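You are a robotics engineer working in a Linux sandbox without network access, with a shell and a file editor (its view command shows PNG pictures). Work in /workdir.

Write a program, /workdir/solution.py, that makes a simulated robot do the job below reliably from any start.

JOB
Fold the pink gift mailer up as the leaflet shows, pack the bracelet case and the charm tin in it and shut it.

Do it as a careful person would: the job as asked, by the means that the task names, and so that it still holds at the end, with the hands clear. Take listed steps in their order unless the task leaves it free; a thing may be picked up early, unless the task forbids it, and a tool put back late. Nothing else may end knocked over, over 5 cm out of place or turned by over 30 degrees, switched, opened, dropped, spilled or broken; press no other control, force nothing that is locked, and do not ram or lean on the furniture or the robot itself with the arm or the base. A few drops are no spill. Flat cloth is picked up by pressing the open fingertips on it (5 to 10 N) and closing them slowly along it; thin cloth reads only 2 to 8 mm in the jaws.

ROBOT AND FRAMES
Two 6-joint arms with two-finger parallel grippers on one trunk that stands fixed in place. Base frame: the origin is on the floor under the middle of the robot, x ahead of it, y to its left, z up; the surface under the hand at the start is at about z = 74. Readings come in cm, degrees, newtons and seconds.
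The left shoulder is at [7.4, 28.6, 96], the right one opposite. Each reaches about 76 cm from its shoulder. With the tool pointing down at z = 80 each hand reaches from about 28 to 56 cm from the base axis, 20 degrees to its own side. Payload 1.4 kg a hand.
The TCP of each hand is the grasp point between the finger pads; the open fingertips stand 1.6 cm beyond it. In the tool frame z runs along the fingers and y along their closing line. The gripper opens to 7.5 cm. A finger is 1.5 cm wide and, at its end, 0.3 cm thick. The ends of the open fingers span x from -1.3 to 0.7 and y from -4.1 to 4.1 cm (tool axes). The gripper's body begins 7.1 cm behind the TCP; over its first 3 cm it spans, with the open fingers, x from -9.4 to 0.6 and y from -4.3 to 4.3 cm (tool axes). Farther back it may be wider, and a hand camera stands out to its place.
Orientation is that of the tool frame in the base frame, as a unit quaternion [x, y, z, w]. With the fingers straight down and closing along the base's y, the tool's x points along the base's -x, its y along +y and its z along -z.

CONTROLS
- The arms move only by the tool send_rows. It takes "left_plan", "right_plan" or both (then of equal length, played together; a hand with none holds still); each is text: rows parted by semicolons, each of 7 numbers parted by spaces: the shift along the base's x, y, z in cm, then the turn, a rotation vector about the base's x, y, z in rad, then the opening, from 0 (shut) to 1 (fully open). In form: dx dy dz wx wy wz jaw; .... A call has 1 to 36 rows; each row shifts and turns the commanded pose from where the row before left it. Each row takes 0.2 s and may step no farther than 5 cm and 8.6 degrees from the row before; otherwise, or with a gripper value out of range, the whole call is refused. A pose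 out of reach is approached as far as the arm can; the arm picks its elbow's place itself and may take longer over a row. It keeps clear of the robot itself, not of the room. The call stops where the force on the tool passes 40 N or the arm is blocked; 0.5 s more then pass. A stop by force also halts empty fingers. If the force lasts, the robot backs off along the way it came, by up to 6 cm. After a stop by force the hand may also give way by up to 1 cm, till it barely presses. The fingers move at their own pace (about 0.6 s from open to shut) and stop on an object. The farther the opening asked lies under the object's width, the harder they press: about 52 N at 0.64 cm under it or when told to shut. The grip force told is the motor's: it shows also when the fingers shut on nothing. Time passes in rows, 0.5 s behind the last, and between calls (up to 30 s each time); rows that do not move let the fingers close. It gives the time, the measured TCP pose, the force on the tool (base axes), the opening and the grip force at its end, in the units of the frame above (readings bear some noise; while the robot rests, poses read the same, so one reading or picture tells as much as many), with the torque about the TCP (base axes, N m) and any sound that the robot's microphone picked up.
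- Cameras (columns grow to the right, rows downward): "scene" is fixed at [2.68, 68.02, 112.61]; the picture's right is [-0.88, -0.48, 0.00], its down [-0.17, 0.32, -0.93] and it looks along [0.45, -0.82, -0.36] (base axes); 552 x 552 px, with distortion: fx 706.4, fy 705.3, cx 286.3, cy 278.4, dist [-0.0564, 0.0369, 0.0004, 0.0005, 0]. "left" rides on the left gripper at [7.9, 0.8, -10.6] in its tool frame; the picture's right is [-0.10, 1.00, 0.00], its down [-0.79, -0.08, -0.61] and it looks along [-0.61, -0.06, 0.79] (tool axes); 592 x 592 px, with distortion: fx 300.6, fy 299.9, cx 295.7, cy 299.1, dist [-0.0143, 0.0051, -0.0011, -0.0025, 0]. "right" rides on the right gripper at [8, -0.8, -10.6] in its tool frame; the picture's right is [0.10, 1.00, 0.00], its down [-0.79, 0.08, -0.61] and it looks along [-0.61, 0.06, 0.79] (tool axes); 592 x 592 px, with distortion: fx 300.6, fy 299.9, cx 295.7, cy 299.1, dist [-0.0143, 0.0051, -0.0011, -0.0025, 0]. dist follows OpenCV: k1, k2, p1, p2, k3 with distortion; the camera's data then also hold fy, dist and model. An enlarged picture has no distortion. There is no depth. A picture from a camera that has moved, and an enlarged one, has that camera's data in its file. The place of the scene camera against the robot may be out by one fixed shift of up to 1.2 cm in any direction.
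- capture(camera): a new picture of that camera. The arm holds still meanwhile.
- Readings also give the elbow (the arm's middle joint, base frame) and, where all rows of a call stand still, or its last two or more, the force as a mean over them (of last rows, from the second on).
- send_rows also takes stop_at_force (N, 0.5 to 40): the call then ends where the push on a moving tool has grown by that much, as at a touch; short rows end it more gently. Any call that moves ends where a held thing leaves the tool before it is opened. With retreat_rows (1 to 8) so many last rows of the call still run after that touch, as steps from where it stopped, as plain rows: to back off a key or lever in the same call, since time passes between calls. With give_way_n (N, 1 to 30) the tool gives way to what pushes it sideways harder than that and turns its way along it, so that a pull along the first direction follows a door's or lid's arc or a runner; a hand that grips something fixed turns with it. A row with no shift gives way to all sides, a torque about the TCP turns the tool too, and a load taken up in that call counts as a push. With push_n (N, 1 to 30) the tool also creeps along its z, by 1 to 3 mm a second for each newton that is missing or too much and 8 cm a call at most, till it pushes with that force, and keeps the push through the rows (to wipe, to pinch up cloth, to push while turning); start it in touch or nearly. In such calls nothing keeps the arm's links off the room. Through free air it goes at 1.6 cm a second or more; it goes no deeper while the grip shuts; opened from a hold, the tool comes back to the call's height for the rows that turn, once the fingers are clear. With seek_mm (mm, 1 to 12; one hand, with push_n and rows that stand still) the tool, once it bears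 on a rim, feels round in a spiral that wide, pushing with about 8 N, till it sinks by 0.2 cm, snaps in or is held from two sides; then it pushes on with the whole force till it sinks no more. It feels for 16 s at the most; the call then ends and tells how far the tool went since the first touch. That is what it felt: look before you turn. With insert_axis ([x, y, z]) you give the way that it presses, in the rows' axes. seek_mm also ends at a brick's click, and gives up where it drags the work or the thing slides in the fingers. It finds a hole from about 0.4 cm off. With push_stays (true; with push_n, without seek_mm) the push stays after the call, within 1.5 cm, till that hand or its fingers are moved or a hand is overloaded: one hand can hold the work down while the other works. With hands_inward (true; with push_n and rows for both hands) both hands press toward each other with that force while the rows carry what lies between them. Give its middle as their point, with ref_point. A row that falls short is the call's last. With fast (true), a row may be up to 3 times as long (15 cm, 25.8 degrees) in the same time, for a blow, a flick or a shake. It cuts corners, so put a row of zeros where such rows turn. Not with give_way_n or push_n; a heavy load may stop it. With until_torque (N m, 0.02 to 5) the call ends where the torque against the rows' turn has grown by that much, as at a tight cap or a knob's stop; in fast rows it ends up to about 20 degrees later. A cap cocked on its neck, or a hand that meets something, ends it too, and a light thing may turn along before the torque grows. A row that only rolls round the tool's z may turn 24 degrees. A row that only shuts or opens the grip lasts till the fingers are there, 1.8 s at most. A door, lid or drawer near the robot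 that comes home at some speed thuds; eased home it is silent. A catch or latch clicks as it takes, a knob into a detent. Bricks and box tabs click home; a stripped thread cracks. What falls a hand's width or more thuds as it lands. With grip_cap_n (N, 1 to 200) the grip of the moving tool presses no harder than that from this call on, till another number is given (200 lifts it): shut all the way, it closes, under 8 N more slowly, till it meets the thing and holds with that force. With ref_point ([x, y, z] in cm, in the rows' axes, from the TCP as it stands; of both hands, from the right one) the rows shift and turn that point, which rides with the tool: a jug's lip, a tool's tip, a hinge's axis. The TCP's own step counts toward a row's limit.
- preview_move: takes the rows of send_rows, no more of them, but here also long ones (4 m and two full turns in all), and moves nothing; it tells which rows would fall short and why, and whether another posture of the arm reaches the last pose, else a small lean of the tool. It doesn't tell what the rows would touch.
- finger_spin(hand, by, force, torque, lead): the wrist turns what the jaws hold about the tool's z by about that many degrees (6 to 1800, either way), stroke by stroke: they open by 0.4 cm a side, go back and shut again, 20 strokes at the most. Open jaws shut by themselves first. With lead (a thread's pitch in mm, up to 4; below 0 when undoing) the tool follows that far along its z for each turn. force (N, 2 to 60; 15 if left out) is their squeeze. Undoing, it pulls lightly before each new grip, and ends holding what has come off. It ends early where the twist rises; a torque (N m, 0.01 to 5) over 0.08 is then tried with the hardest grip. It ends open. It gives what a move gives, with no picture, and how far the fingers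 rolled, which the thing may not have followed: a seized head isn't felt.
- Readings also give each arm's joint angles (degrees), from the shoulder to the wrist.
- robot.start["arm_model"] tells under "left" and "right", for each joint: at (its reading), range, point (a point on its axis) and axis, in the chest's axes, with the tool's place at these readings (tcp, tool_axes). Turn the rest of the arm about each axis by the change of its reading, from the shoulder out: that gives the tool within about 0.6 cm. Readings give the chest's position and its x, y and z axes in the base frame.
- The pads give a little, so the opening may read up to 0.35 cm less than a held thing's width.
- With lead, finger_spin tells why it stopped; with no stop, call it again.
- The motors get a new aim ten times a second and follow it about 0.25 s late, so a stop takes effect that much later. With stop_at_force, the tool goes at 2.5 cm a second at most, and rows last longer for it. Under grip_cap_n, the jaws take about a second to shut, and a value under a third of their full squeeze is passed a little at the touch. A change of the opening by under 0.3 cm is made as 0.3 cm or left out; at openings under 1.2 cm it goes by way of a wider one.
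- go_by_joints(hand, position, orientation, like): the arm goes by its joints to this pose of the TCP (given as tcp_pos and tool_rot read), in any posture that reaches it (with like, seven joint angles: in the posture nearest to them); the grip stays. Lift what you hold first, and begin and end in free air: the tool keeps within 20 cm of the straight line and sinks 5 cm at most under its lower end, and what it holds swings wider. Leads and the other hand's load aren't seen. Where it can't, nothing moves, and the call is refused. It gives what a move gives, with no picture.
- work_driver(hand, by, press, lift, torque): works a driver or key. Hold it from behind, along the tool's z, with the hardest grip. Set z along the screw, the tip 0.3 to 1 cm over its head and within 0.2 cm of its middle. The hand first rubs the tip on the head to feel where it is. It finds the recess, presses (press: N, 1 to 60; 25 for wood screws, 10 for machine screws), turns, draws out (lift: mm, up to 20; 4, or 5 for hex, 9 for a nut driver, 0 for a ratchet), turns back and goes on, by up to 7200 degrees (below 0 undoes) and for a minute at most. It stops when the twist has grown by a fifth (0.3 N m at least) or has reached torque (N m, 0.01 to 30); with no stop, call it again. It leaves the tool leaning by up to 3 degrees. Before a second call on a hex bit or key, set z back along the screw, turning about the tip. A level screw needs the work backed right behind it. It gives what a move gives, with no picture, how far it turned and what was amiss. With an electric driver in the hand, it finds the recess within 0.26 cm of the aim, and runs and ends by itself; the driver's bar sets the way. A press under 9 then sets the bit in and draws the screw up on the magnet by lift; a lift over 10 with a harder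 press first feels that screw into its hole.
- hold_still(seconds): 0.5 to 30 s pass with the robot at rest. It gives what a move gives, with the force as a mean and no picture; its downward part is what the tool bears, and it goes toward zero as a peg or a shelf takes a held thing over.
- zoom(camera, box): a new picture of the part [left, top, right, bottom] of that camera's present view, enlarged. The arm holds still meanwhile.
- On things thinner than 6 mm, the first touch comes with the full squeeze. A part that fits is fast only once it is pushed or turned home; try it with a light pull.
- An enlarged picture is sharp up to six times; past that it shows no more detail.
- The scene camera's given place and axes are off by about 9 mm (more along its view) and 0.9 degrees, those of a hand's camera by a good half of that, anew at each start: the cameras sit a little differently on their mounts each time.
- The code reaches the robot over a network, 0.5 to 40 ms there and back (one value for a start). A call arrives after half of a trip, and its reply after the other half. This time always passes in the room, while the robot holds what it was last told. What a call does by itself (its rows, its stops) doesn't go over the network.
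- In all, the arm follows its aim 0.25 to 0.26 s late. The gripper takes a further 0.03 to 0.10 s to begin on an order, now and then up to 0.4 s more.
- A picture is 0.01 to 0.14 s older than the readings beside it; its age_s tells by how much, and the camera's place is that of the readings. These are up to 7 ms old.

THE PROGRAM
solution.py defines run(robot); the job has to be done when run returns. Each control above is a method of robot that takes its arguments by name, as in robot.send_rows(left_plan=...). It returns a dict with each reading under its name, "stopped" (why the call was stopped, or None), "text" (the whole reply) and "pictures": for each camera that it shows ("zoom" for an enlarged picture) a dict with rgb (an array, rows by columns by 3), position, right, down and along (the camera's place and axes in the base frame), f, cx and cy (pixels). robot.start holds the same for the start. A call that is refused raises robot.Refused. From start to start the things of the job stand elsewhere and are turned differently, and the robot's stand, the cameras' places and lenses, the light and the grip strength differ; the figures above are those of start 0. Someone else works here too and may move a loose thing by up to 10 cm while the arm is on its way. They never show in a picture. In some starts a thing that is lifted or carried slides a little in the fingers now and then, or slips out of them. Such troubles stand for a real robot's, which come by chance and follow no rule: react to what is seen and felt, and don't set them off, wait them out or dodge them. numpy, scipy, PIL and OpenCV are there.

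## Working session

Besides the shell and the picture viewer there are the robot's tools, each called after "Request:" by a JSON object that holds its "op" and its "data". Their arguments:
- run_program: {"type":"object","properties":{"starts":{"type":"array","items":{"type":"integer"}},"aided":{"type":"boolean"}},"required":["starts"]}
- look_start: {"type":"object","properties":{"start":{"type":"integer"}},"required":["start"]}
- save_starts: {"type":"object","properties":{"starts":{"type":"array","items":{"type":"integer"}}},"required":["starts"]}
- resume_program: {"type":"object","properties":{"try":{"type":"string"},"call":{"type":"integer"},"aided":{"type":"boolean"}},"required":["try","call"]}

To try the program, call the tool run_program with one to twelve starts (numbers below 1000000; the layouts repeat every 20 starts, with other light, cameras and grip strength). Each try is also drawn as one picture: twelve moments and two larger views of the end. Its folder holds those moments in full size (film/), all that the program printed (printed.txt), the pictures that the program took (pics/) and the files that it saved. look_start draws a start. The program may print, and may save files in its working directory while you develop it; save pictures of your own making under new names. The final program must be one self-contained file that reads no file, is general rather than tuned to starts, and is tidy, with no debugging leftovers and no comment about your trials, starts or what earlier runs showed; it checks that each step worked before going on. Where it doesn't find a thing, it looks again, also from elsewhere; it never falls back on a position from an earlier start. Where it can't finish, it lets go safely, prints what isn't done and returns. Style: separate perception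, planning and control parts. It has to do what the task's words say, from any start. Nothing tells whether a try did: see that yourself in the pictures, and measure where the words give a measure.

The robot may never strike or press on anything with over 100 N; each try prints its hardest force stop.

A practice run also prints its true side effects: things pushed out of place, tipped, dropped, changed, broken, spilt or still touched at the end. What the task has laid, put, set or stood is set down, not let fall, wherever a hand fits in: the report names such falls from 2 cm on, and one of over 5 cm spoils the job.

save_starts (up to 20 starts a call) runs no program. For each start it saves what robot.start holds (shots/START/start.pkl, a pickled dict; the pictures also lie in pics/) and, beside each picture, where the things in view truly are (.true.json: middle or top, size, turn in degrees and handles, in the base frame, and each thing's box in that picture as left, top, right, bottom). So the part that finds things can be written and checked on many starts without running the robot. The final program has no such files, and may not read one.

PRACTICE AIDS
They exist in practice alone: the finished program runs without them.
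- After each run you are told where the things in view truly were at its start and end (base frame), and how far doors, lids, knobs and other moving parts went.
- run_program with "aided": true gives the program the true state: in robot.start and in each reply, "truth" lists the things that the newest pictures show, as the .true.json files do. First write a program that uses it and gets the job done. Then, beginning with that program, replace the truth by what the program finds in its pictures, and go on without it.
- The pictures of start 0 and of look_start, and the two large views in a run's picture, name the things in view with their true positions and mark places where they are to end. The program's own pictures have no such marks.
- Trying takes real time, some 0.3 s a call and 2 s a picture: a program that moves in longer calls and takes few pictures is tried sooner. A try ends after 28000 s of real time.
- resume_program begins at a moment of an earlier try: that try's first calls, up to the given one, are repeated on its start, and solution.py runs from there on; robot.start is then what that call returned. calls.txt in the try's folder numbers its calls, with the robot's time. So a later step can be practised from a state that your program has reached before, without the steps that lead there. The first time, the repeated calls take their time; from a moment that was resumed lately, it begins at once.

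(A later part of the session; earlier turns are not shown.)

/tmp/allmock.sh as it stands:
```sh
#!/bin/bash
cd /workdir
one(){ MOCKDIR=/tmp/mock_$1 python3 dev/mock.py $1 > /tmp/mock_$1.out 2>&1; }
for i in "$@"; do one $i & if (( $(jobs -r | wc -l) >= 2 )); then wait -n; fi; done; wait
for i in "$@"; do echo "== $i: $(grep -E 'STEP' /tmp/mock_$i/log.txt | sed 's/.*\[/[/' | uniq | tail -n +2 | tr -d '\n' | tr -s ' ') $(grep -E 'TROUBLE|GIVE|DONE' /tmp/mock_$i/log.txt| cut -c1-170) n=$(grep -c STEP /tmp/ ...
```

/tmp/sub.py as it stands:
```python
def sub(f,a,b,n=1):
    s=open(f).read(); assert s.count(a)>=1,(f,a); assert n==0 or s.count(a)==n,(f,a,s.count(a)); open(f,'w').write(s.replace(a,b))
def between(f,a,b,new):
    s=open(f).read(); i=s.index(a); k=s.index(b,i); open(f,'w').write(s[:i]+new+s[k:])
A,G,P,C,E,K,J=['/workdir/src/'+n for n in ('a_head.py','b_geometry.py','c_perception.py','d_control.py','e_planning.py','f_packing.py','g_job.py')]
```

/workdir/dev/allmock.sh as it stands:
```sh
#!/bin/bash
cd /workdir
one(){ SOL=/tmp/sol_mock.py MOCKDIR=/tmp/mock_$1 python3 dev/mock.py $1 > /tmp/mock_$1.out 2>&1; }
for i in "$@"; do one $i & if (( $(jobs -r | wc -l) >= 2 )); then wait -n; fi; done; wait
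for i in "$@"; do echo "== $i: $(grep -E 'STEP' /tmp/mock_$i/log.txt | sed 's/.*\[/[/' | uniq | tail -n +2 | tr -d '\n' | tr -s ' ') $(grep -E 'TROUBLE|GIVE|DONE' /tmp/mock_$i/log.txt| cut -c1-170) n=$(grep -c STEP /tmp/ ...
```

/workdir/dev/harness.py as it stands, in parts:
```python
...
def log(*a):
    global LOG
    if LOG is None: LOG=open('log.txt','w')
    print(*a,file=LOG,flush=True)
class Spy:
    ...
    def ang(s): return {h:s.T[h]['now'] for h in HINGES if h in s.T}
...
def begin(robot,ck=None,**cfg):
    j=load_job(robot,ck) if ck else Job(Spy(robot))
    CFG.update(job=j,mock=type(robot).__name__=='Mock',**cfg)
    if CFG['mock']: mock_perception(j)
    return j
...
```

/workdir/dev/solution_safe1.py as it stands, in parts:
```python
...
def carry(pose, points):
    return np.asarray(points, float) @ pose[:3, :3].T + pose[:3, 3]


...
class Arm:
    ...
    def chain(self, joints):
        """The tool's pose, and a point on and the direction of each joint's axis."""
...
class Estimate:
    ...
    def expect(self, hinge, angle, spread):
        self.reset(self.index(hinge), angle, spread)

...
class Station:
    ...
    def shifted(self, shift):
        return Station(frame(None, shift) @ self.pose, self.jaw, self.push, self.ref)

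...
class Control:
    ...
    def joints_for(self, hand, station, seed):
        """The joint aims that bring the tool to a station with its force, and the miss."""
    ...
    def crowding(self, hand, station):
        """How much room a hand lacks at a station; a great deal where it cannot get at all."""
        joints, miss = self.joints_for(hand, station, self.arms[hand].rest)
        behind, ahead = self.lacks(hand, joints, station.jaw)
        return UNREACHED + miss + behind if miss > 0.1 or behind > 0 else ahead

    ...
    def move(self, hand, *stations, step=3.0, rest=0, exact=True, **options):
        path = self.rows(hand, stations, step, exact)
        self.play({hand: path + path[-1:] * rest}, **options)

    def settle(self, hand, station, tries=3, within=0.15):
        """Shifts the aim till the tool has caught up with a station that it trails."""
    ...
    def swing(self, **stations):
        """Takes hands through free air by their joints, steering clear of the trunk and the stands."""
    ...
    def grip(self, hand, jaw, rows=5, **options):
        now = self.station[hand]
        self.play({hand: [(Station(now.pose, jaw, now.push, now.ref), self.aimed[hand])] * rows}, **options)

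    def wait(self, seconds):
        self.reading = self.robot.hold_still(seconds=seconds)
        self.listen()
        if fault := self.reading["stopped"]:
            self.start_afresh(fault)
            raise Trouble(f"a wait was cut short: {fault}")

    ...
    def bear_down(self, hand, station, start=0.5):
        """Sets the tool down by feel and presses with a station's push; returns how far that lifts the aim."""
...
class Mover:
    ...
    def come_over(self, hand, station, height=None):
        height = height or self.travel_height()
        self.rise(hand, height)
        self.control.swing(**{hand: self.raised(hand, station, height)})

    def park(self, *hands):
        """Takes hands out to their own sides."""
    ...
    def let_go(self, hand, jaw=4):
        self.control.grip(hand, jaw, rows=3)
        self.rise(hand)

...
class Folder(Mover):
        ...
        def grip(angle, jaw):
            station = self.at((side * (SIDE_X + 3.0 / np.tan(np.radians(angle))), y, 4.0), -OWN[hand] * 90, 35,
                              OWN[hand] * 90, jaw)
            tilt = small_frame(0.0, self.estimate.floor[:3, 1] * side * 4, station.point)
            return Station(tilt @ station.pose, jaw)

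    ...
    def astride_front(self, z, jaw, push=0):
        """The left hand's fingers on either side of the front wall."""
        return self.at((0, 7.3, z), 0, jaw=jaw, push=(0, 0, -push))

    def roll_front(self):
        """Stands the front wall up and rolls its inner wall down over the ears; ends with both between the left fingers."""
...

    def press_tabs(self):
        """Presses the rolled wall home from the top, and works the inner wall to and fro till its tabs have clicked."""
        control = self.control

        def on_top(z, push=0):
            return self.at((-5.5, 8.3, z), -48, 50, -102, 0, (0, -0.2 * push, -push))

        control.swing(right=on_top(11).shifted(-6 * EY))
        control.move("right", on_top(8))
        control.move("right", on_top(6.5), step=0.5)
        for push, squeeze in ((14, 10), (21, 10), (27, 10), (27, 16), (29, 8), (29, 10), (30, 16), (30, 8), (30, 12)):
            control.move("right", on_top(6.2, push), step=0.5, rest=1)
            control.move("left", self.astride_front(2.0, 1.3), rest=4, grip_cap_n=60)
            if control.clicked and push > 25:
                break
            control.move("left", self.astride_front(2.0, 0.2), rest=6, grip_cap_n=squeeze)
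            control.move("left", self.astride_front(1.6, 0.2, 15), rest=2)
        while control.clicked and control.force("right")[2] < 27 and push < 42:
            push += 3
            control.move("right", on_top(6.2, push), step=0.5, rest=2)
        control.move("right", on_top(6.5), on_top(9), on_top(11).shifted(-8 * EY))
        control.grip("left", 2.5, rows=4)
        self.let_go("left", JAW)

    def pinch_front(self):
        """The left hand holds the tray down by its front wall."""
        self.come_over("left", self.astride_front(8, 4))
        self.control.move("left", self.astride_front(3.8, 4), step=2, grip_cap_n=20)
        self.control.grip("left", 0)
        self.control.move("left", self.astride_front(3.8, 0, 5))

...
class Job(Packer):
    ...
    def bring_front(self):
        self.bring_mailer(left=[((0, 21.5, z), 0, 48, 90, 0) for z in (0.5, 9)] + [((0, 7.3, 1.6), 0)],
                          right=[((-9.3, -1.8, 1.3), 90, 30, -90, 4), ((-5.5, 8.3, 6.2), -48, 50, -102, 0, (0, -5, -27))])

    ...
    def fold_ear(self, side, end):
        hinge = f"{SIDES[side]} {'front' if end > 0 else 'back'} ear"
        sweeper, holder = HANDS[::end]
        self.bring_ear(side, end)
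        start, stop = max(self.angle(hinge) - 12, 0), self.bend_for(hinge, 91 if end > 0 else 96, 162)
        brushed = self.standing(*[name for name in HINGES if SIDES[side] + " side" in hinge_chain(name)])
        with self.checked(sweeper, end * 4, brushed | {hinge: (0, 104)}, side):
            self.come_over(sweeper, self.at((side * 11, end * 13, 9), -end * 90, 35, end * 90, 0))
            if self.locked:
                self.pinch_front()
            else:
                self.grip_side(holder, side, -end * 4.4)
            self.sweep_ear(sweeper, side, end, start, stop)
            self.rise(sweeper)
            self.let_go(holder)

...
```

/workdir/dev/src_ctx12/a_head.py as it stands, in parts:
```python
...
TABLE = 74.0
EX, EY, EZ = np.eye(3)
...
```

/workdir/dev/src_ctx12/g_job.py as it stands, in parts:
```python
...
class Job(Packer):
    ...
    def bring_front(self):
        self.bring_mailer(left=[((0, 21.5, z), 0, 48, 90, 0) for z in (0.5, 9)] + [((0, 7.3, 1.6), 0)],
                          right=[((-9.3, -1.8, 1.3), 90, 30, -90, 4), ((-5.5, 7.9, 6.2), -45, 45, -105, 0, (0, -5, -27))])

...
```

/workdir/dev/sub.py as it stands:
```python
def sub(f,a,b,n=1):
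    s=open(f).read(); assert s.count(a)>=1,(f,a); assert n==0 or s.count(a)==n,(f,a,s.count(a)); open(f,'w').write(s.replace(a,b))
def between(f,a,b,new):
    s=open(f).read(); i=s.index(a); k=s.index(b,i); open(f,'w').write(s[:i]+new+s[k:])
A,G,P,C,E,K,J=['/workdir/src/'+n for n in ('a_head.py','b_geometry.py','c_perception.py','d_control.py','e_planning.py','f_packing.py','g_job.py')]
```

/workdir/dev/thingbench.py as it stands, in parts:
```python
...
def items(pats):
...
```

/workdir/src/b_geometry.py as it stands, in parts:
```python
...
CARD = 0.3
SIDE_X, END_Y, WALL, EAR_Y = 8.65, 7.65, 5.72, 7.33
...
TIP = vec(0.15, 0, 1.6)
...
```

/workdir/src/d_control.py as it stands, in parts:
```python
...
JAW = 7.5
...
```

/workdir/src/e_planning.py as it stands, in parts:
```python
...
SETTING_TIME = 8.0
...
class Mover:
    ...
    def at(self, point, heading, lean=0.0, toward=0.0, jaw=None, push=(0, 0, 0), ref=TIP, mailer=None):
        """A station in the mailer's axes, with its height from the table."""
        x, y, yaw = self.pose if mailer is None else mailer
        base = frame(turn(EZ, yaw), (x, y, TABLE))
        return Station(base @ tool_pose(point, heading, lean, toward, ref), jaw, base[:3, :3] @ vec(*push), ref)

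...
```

```bash
cd /workdir; cat > /tmp/q.py <<'E'
import sys; sys.path.insert(0,'/workdir/dev')
from harness import *
j=pickle.load(open('/workdir/runs/065_start5/ck_487.pkl','rb'))['obj']; c=j.control
print(c.arms['right'].limits.T)
for h,x,args in [('right',0,(90,12,-90)),('right',-4,(90,12,-90)),('right',0,(70,12,-90)),('right',0,(50,14,-90)),('left',0,(-90,10,-90)),('left',0,(-60,10,-90)),('left',0,(-45,12,-90))]:
  for X in (31,38,42):
    st=j.at((x,7.5,6.1),*args,0,(0,0,-28),mailer=(X,6,0)); q,m=c.joints_for(h,st,c.arms[h].rest)
    pose,points,axes=c.arms[h].chain(q); Jm=np.vstack([np.cross(axes, pose[:3, 3] - points).T, LEVER * axes.T])
    print(h,x,args,X,q.round(0),round(m,2),round(c.crowding(h,st),1),np.linalg.svd(Jm)[1][-1].round(1))
E
python3 /tmp/q.py
```

```text
[[-148.  -88.    2.  -88.    2. -118.]
 [ 173.  118.  175.   88.  178.  118.]]
right 0 (90, 12, -90) 31 [ 61.  60.  55.  56.  83. -30.] 0.0 0 3.6
right 0 (90, 12, -90) 38 [ 54.  81.  16.  76.  82. -36.] 0.24 20.2 0.2
right 0 (90, 12, -90) 42 [ 51.  86.   5.  81.  81. -39.] 2.5 22.5 0.9
right -4 (90, 12, -90) 31 [ 65.  55.  66.  51.  84. -26.] 0.0 0 4.3
right -4 (90, 12, -90) 38 [ 58.  66.  44.  62.  83. -32.] 0.0 0 2.7
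right -4 (90, 12, -90) 42 [ 54.  81.  16.  76.  82. -36.] 0.24 20.2 0.2
right 0 (70, 12, -90) 31 [ 59.  62.  52.  57.  84. -11.] 0.0 0 3.3
right 0 (70, 12, -90) 38 [ 53.  85.   7.  79.  83. -18.] 1.02 21.0 0.7
right 0 (70, 12, -90) 42 [ 50.  87.   5.  80.  83. -21.] 3.14 23.1 0.9
right 0 (50, 14, -90) 31 [57. 60. 56. 54. 85.  6.] 0.0 0 3.6
right 0 (50, 14, -90) 38 [51. 79. 21. 71. 84.  0.] 0.5 20.5 0.7
right 0 (50, 14, -90) 42 [48. 87.  5. 79. 83. -3.] 2.85 22.8 0.9
left 0 (-90, 10, -90) 31 [ 43.  32. 108.  44.  91. -46.] 0.0 0 6.9
left 0 (-90, 10, -90) 38 [ 36.  42.  91.  50.  91. -53.] 0.0 0 6.0
left 0 (-90, 10, -90) 42 [ 33.  49.  79.  56.  91. -56.] 0.0 0 5.3
left 0 (-60, 10, -90) 31 [ 40.  34. 104.  44.  93. -19.] 0.0 0 6.7
left 0 (-60, 10, -90) 38 [ 34.  45.  86.  51.  93. -25.] 0.0 0 5.7
left 0 (-60, 10, -90) 42 [ 31.  53.  73.  57.  93. -27.] 0.0 0 4.9
left 0 (-45, 12, -90) 31 [ 39.  36. 102.  45.  95.  -4.] 0.0 0 6.6
left 0 (-45, 12, -90) 38 [ 33.  47.  83.  53.  95. -10.] 0.0 0 5.5
left 0 (-45, 12, -90) 42 [ 30.  55.  69.  59.  95. -13.] 0.0 0 4.6
```

```bash
cd /workdir; cat > solution.py <<'E'
import sys,re; sys.path.insert(0,'/workdir/dev')
from harness import *
def run(robot):
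    j=begin(robot,'/workdir/runs/065_start5/ck_487.pkl',override=False); c=j.control; r=c.robot
    for h,a in TRAY.items(): j.estimate.expect(h,a,0.5)
    j.park('right')
    def on_top(y,z,push=0): return j.at((0,y,z),-90,10,-90,0,(0,0,-push))
    j.come_over('left',on_top(7.1,9))
    for y in (8.2,7.8,7.4,7.0,6.6):
        c.move('left',on_top(y,7.2),step=1); c.settle('left',on_top(y,7.2),tries=1); s=c.station['left'].point-on_top(y,7.2).point
        for push in (12,22,28):
            c.move('left',on_top(y,6.1,push).shifted(s*(1,1,0)),step=0.5,rest=2)
        c.wait(3); log('after',y,r.ang()['roll'],r.ang()['inner'])
        c.move('left',on_top(y,7.2),step=1)
    c.move('left',on_top(y,9))
E
```

```text
(no output)
```

Request:
{"op": "resume_program", "data": {"try": "065_start5", "call": 487, "aided": true}}

```text
start 5: the program ran to its end; ended at 882 s after 38 calls; force stops 0; side effects: none; picture: runs/069_start5/film.png
truly, at the start (base frame, cm): pink gift mailer middle [36.6, 1.1, 74.1], turned 158.0 degrees; bracelet case middle [42.3, -43.4, 74.9], turned 80.0 degrees; pink gift mailer inside top [36.5, 1.0, 74.3], turned 158.0 degrees; charm tin middle [35.3, 30.6, 74.8], turned 37.0 degrees; pink gift mailer back wall middle [32.6, -8.6, 74.1], turned to -0.0 degrees (shut 90.0, open 0.0); pink gift mailer lid middle [28.9, -17.9, 74.1], turned to 0.0 degrees (shut 90.0, open 0.0); pink gift mailer right front ear middle [29.8, 15.0, 74.1], turned to -0.0 degrees (shut 90.0, open 0.0); pink gift mailer right side middle [25.9, 5.5, 74.1], turned to -0.0 degrees (shut 90.0, open 0.0); pink gift mailer front wall middle [40.6, 10.9, 74.1], turned to -0.0 degrees (shut 90.0, open 0.0); pink gift mailer wall top middle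 [41.8, 13.8, 74.1], turned to -0.0 degrees (shut 90.0, open 0.0); pink gift mailer left lid wing middle [38.4, -22.1, 74.1], turned to 0.0 degrees (shut 90.0, open 0.0); pink gift mailer right lid wing middle [19.1, -14.3, 74.1], turned to 0.0 degrees (shut 90.0, open 0.0); pink gift mailer left back ear middle [43.4, -12.7, 74.1], turned to 0.0 degrees (shut 90.0, open 0.0); pink gift mailer right back ear middle [22.1, -4.0, 74.1], turned to 0.0 degrees (shut 90.0, open 0.0); pink gift mailer inner wall middle [42.9, 16.8, 74.1], turned to -0.0 degrees (shut 90.0, open 0.0); pink gift mailer lid flap middle [25.3, -26.7, 74.1], turned to 0.0 degrees (shut 90.0, open 0.0)
truly, at the end (base frame, cm): pink gift mailer middle [37.8, 5.9, 74.2], turned 179.0 degrees; bracelet case middle [42.3, -43.4, 74.9], turned 80.0 degrees; pink gift mailer inside top [37.8, 5.7, 74.3], turned 179.0 degrees; charm tin middle [35.4, 35.6, 74.8], turned 37.0 degrees; pink gift mailer wall top middle [38.0, 13.2, 79.8], turned to 91.0 degrees (shut 90.0, open 0.0); pink gift mailer inner wall middle [38.0, 12.8, 77.0], turned to 88.3 degrees (shut 90.0, open 0.0); pink gift mailer front wall middle [38.0, 13.6, 77.0], turned to 89.5 degrees (shut 90.0, open 0.0); pink gift mailer left front ear middle [43.8, 13.1, 77.0], turned to 89.6 degrees (shut 90.0, open 0.0); pink gift mailer left side middle [46.5, 5.6, 77.0], turned to 89.4 degrees (shut 90.0, open 0.0); pink gift mailer right side middle [29.2, 6.1, 77.0], turned to 89.4 degrees (shut 90.0, open 0.0); pink gift mailer left back ear middle [43.4, -1.7, 77.0], turned to 88.6 degrees (shut 90.0, open 0.0); pink gift mailer right back ear middle [31.9, -1.1, 77.0], turned to 94.4 degrees (shut 90.0, open 0.0); pink gift mailer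 back wall middle [37.6, -4.7, 74.1], turned to -0.0 degrees (shut 90.0, open 0.0); pink gift mailer lid flap middle [37.1, -24.2, 74.2], turned to 0.2 degrees (shut 90.0, open 0.0); pink gift mailer lid middle [37.3, -14.6, 74.1], turned to 0.0 degrees (shut 90.0, open 0.0); pink gift mailer left lid wing middle [47.7, -15.2, 74.2], turned to 0.2 degrees (shut 90.0, open 0.0)
truly, parts that move: pink gift mailer back wall turns from 90 (shut) to 0 (open) degrees: -0 at the start, -1.5 to -0 on the way, -0 at the end; pink gift mailer lid turns from 90 (shut) to 0 (open) degrees: 0 at the start, -0.3 to 0 on the way, 0 at the end; pink gift mailer right front ear turns from 90 (shut) to 0 (open) degrees: -0 at the start, -0 to 89.6 on the way, 89.6 at the end; pink gift mailer right side turns from 90 (shut) to 0 (open) degrees: -0 at the start, -0 to 89.4 on the way, 89.4 at the end; pink gift mailer front wall turns from 90 (shut) to 0 (open) degrees: -0 at the start, -0 to 89.7 on the way, 89.5 at the end; pink gift mailer wall top turns from 90 (shut) to 0 (open) degrees: -0 at the start, -0 to 92.2 on the way, 91 at the end; pink gift mailer left lid wing turns from 90 (shut) to 0 (open) degrees: 0 at the start, 0 to 0.2 on the way, 0.2 at the end; pink gift mailer right lid wing turns from 90 (shut) to 0 (open) degrees: 0 at the start, 0 to 0.3 on the way, 0.3 at the end
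```

```bash
cd /workdir; cat $(ls -d runs/* | tail -1)/log.txt | cut -c1-120
```

```text
  #488 park:123  r[-7. -44.1 18.1] lag[-0. -0.1 0.1] F[5. -1. 2.] box 37.8 5.8 74.1 y-1 t0 | F=90 R=76 I=103 fS=89? fFE=
  #489 come_over:115  l[-0.1 7. 9.1] lag[-0.1 -0.1 0.1] F[-6. 4. 1.] w1.50 g0 | 
  #490   l[-0. 8.1 7.5] lag[-0. -0.1 0.3] F[-1. -0. 2.] | 
  #491   l[0.1 8.1 7.2] lag[0. -0.2 0.3] F[-2. -1. 2.] | 
  #492   l[0. 8. 6.] lag[0. -0.3 -0.1] F[0. -2. 14.] box 37.8 5.8 74.3 y-1 t1 | R=80 I=99 B=-2
  TEXT 493 heard: click, click
  #493   l[-0. 8.1 5.8] lag[-0.1 -0.2 -0.3] F[-0. -2. 26.] box 37.8 5.8 74.4 y-1 t2 | 
  #494   l[-0.2 8.2 5.7] lag[-0.2 -0.1 -0.4] F[-2. -2. 28.] | R=84 I=96
after 8.2 89.2 91.2
  #496   l[0.1 8. 6.9] lag[0.1 -0.2 -0.3] F[-0. -2. -4.] box 37.8 5.8 74.2 y-1 t0 | R=89 I=91 B=-0
  #497   l[0.1 7.7 7.1] lag[0.1 -0.1 -0.1] F[-2. 2. -1.] | 
  #498   l[0.1 7.7 7.1] lag[0.2 -0.2 -0.1] F[1. -0. -1.] | 
  #499   l[-0.1 7.5 5.9] lag[0. -0.4 -0.2] F[-2. 1. 12.] | 
  #500   l[-0.1 7.5 5.8] lag[0. -0.4 -0.3] F[-1. 1. 22.] | 
  #501   l[-0.3 7.6 5.6] lag[-0.2 -0.2 -0.5] F[-0. -0. 27.] | R=90
after 7.8 90.8 89.7
  #503   l[0.1 7.6 6.9] lag[0.1 -0.2 -0.3] F[1. -1. -4.] | I=90
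  #504   l[0.3 7.3 7.2] lag[0.3 -0.1 0. ] F[-3. 3. -1.] | 
  #505   l[-0. 7.5 7.1] lag[0.2 -0. -0.1] F[5. -2. 0.] | 
  #506   l[-0.1 7.2 5.9] lag[0.1 -0.2 -0.2] F[2. -2. 12.] | 
  #507   l[-0.1 7.2 5.7] lag[0.1 -0.3 -0.4] F[-0. 0. 22.] | 
  #508   l[-0.2 7.2 5.6] lag[0.1 -0.2 -0.5] F[-0. -0. 26.] | 
after 7.4 91.9 88.6
  #510   l[0.1 7.2 6.9] lag[0.1 -0.2 -0.3] F[0. -0. -4.] | I=89
  #511   l[0.2 6.9 7.2] lag[0.2 -0.1 0. ] F[-4. 4. -1.] | 
  #512   l[0. 7. 7.1] lag[0.2 -0.1 -0. ] F[6. -2. -1.] | 
  #513   l[-0.1 6.7 5.8] lag[0.1 -0.4 -0.3] F[3. -3. 10.] | 
  #514   l[-0.1 6.7 5.6] lag[0.1 -0.4 -0.5] F[-1. 1. 20.] | 
  #515   l[-0.2 6.8 5.5] lag[-0. -0.2 -0.6] F[1. -2. 25.] box 37.8 5.9 74.2 y-1 t1 | R=92 B=-1
after 7.0 92.2 88.3
  #517   l[0.3 6.8 7. ] lag[0.3 -0.2 -0.2] F[-0. -1. -3.] box 37.8 5.9 74.2 y-1 t0 | R=91 B=-0
  #518   l[0.3 6.6 7.2] lag[0.3 -0. -0. ] F[-3. 2. -1.] | 
  #519   l[0.1 6.5 7.2] lag[0.4 -0.1 -0. ] F[5. -3. -1.] | 
  #520   l[-0. 5.8 5.3] lag[0.2 -0.8 -0.8] F[0. 1. 3.] | 
  #521   l[-0.2 5. 4.3] lag[0. -1.6 -1.8] F[-1. 1. 1.] | 
  #522   l[-0.2 4.4 3.8] lag[0. -2.2 -2.3] F[-1. 1. 3.] | 
after 6.6 91.0 88.3
  #524   l[0.2 6.3 6.9] lag[0.2 -0.3 -0.3] F[0. -0. -3.] | 
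  #525   l[0.3 6.4 8.7] lag[0.3 -0.2 -0.3] F[1. -0. -4.] | 
```

```bash
cd /workdir; python3 - <<'E'
import sys; sys.path.insert(0,'dev')
from sub import *
sub(J,"((-5.5, 8.3, 6.2), -48, 50, -102, 0, (0, -5, -27))","((-5.5, 7.9, 6.2), -45, 45, -105, 0, (0, -5, -27))")
between(E,'    def press_tabs(self):','    def pinch_front(self):','''    def work_wall_down(self):
        """The right hand bears on top of the rolled wall while the left works the inner wall to and fro."""
        control = self.control

        def on_top(z, push=0):
            return self.at((-5.5, 7.9, z), -45, 45, -105, 0, (0, -0.2 * push, -push))

        control.swing(right=on_top(11).shifted(-6 * EY))
        control.move("right", on_top(8))
        control.move("right", on_top(6.5), step=0.5)
        for push, squeeze in ((14, 10), (21, 10), (27, 10), (27, 16), (29, 8), (30, 12)):
            control.move("right", on_top(6.2, push), step=0.5, rest=1)
            control.move("left", self.astride_front(2.0, 1.3), rest=4, grip_cap_n=60)
            if control.clicked:
                break
            control.move("left", self.astride_front(2.0, 0.2), rest=6, grip_cap_n=squeeze)
            control.move("left", self.astride_front(1.6, 0.2, 15), rest=2)
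        control.move("right", on_top(6.5), on_top(9), on_top(11).shifted(-8 * EY))
        self.park("right")
        control.grip("left", 2.5, rows=4)
        self.let_go("left", JAW)

    def press_tabs(self):
        """Presses straight down on the rolled wall till its tabs are all the way in their slots."""
        control = self.control

        def on_top(y, z, push=0):
            return self.at((0, y, z), -90, 10, -90, 0, (0, 0, -push))

        self.come_over("left", on_top(7.6, 9))
        for y in (7.6, 8.1, 7.2):
            control.move("left", on_top(y, 7.4), step=1, grip_cap_n=200)
            control.bear_down("left", on_top(y, WALL + CARD, 28), 0.9)
            control.wait(SETTING_TIME / 2)
            slipped_off = carry(control.pose("left"), TIP)[2] < TABLE + WALL - 0.9
            control.move("left", on_top(y, 7.4), step=1)
            if control.clicked and not slipped_off:
                break

''')
sub(J,'''            if self.locked:
                self.pinch_front()
            else:
                self.roll_front()
            self.press_tabs()
''','''            if self.locked:
                self.park("right")
            else:
                self.roll_front()
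                self.work_wall_down()
            self.press_tabs()
''')
E
NL=4 dev/allmock.sh 0 12;  cp /tmp/sol_drive.py solution.py; cat solution.py
```

```text
== 0: [ 41.2 -7.4 -25. ][35. 6. 0.][40. 6. 0.][37. 6. 0.][39. 6. 0.] DONE #707 t=998 n=17
== 12: [ 45.3 4.5 -20. ][39. 9. 0.] DONE #641 t=907 n=18
import sys,re; sys.path.insert(0,'/workdir/dev')
from harness import *
def run(robot):
    drive(begin(robot,override=False),tries=5,troubles=4)
```

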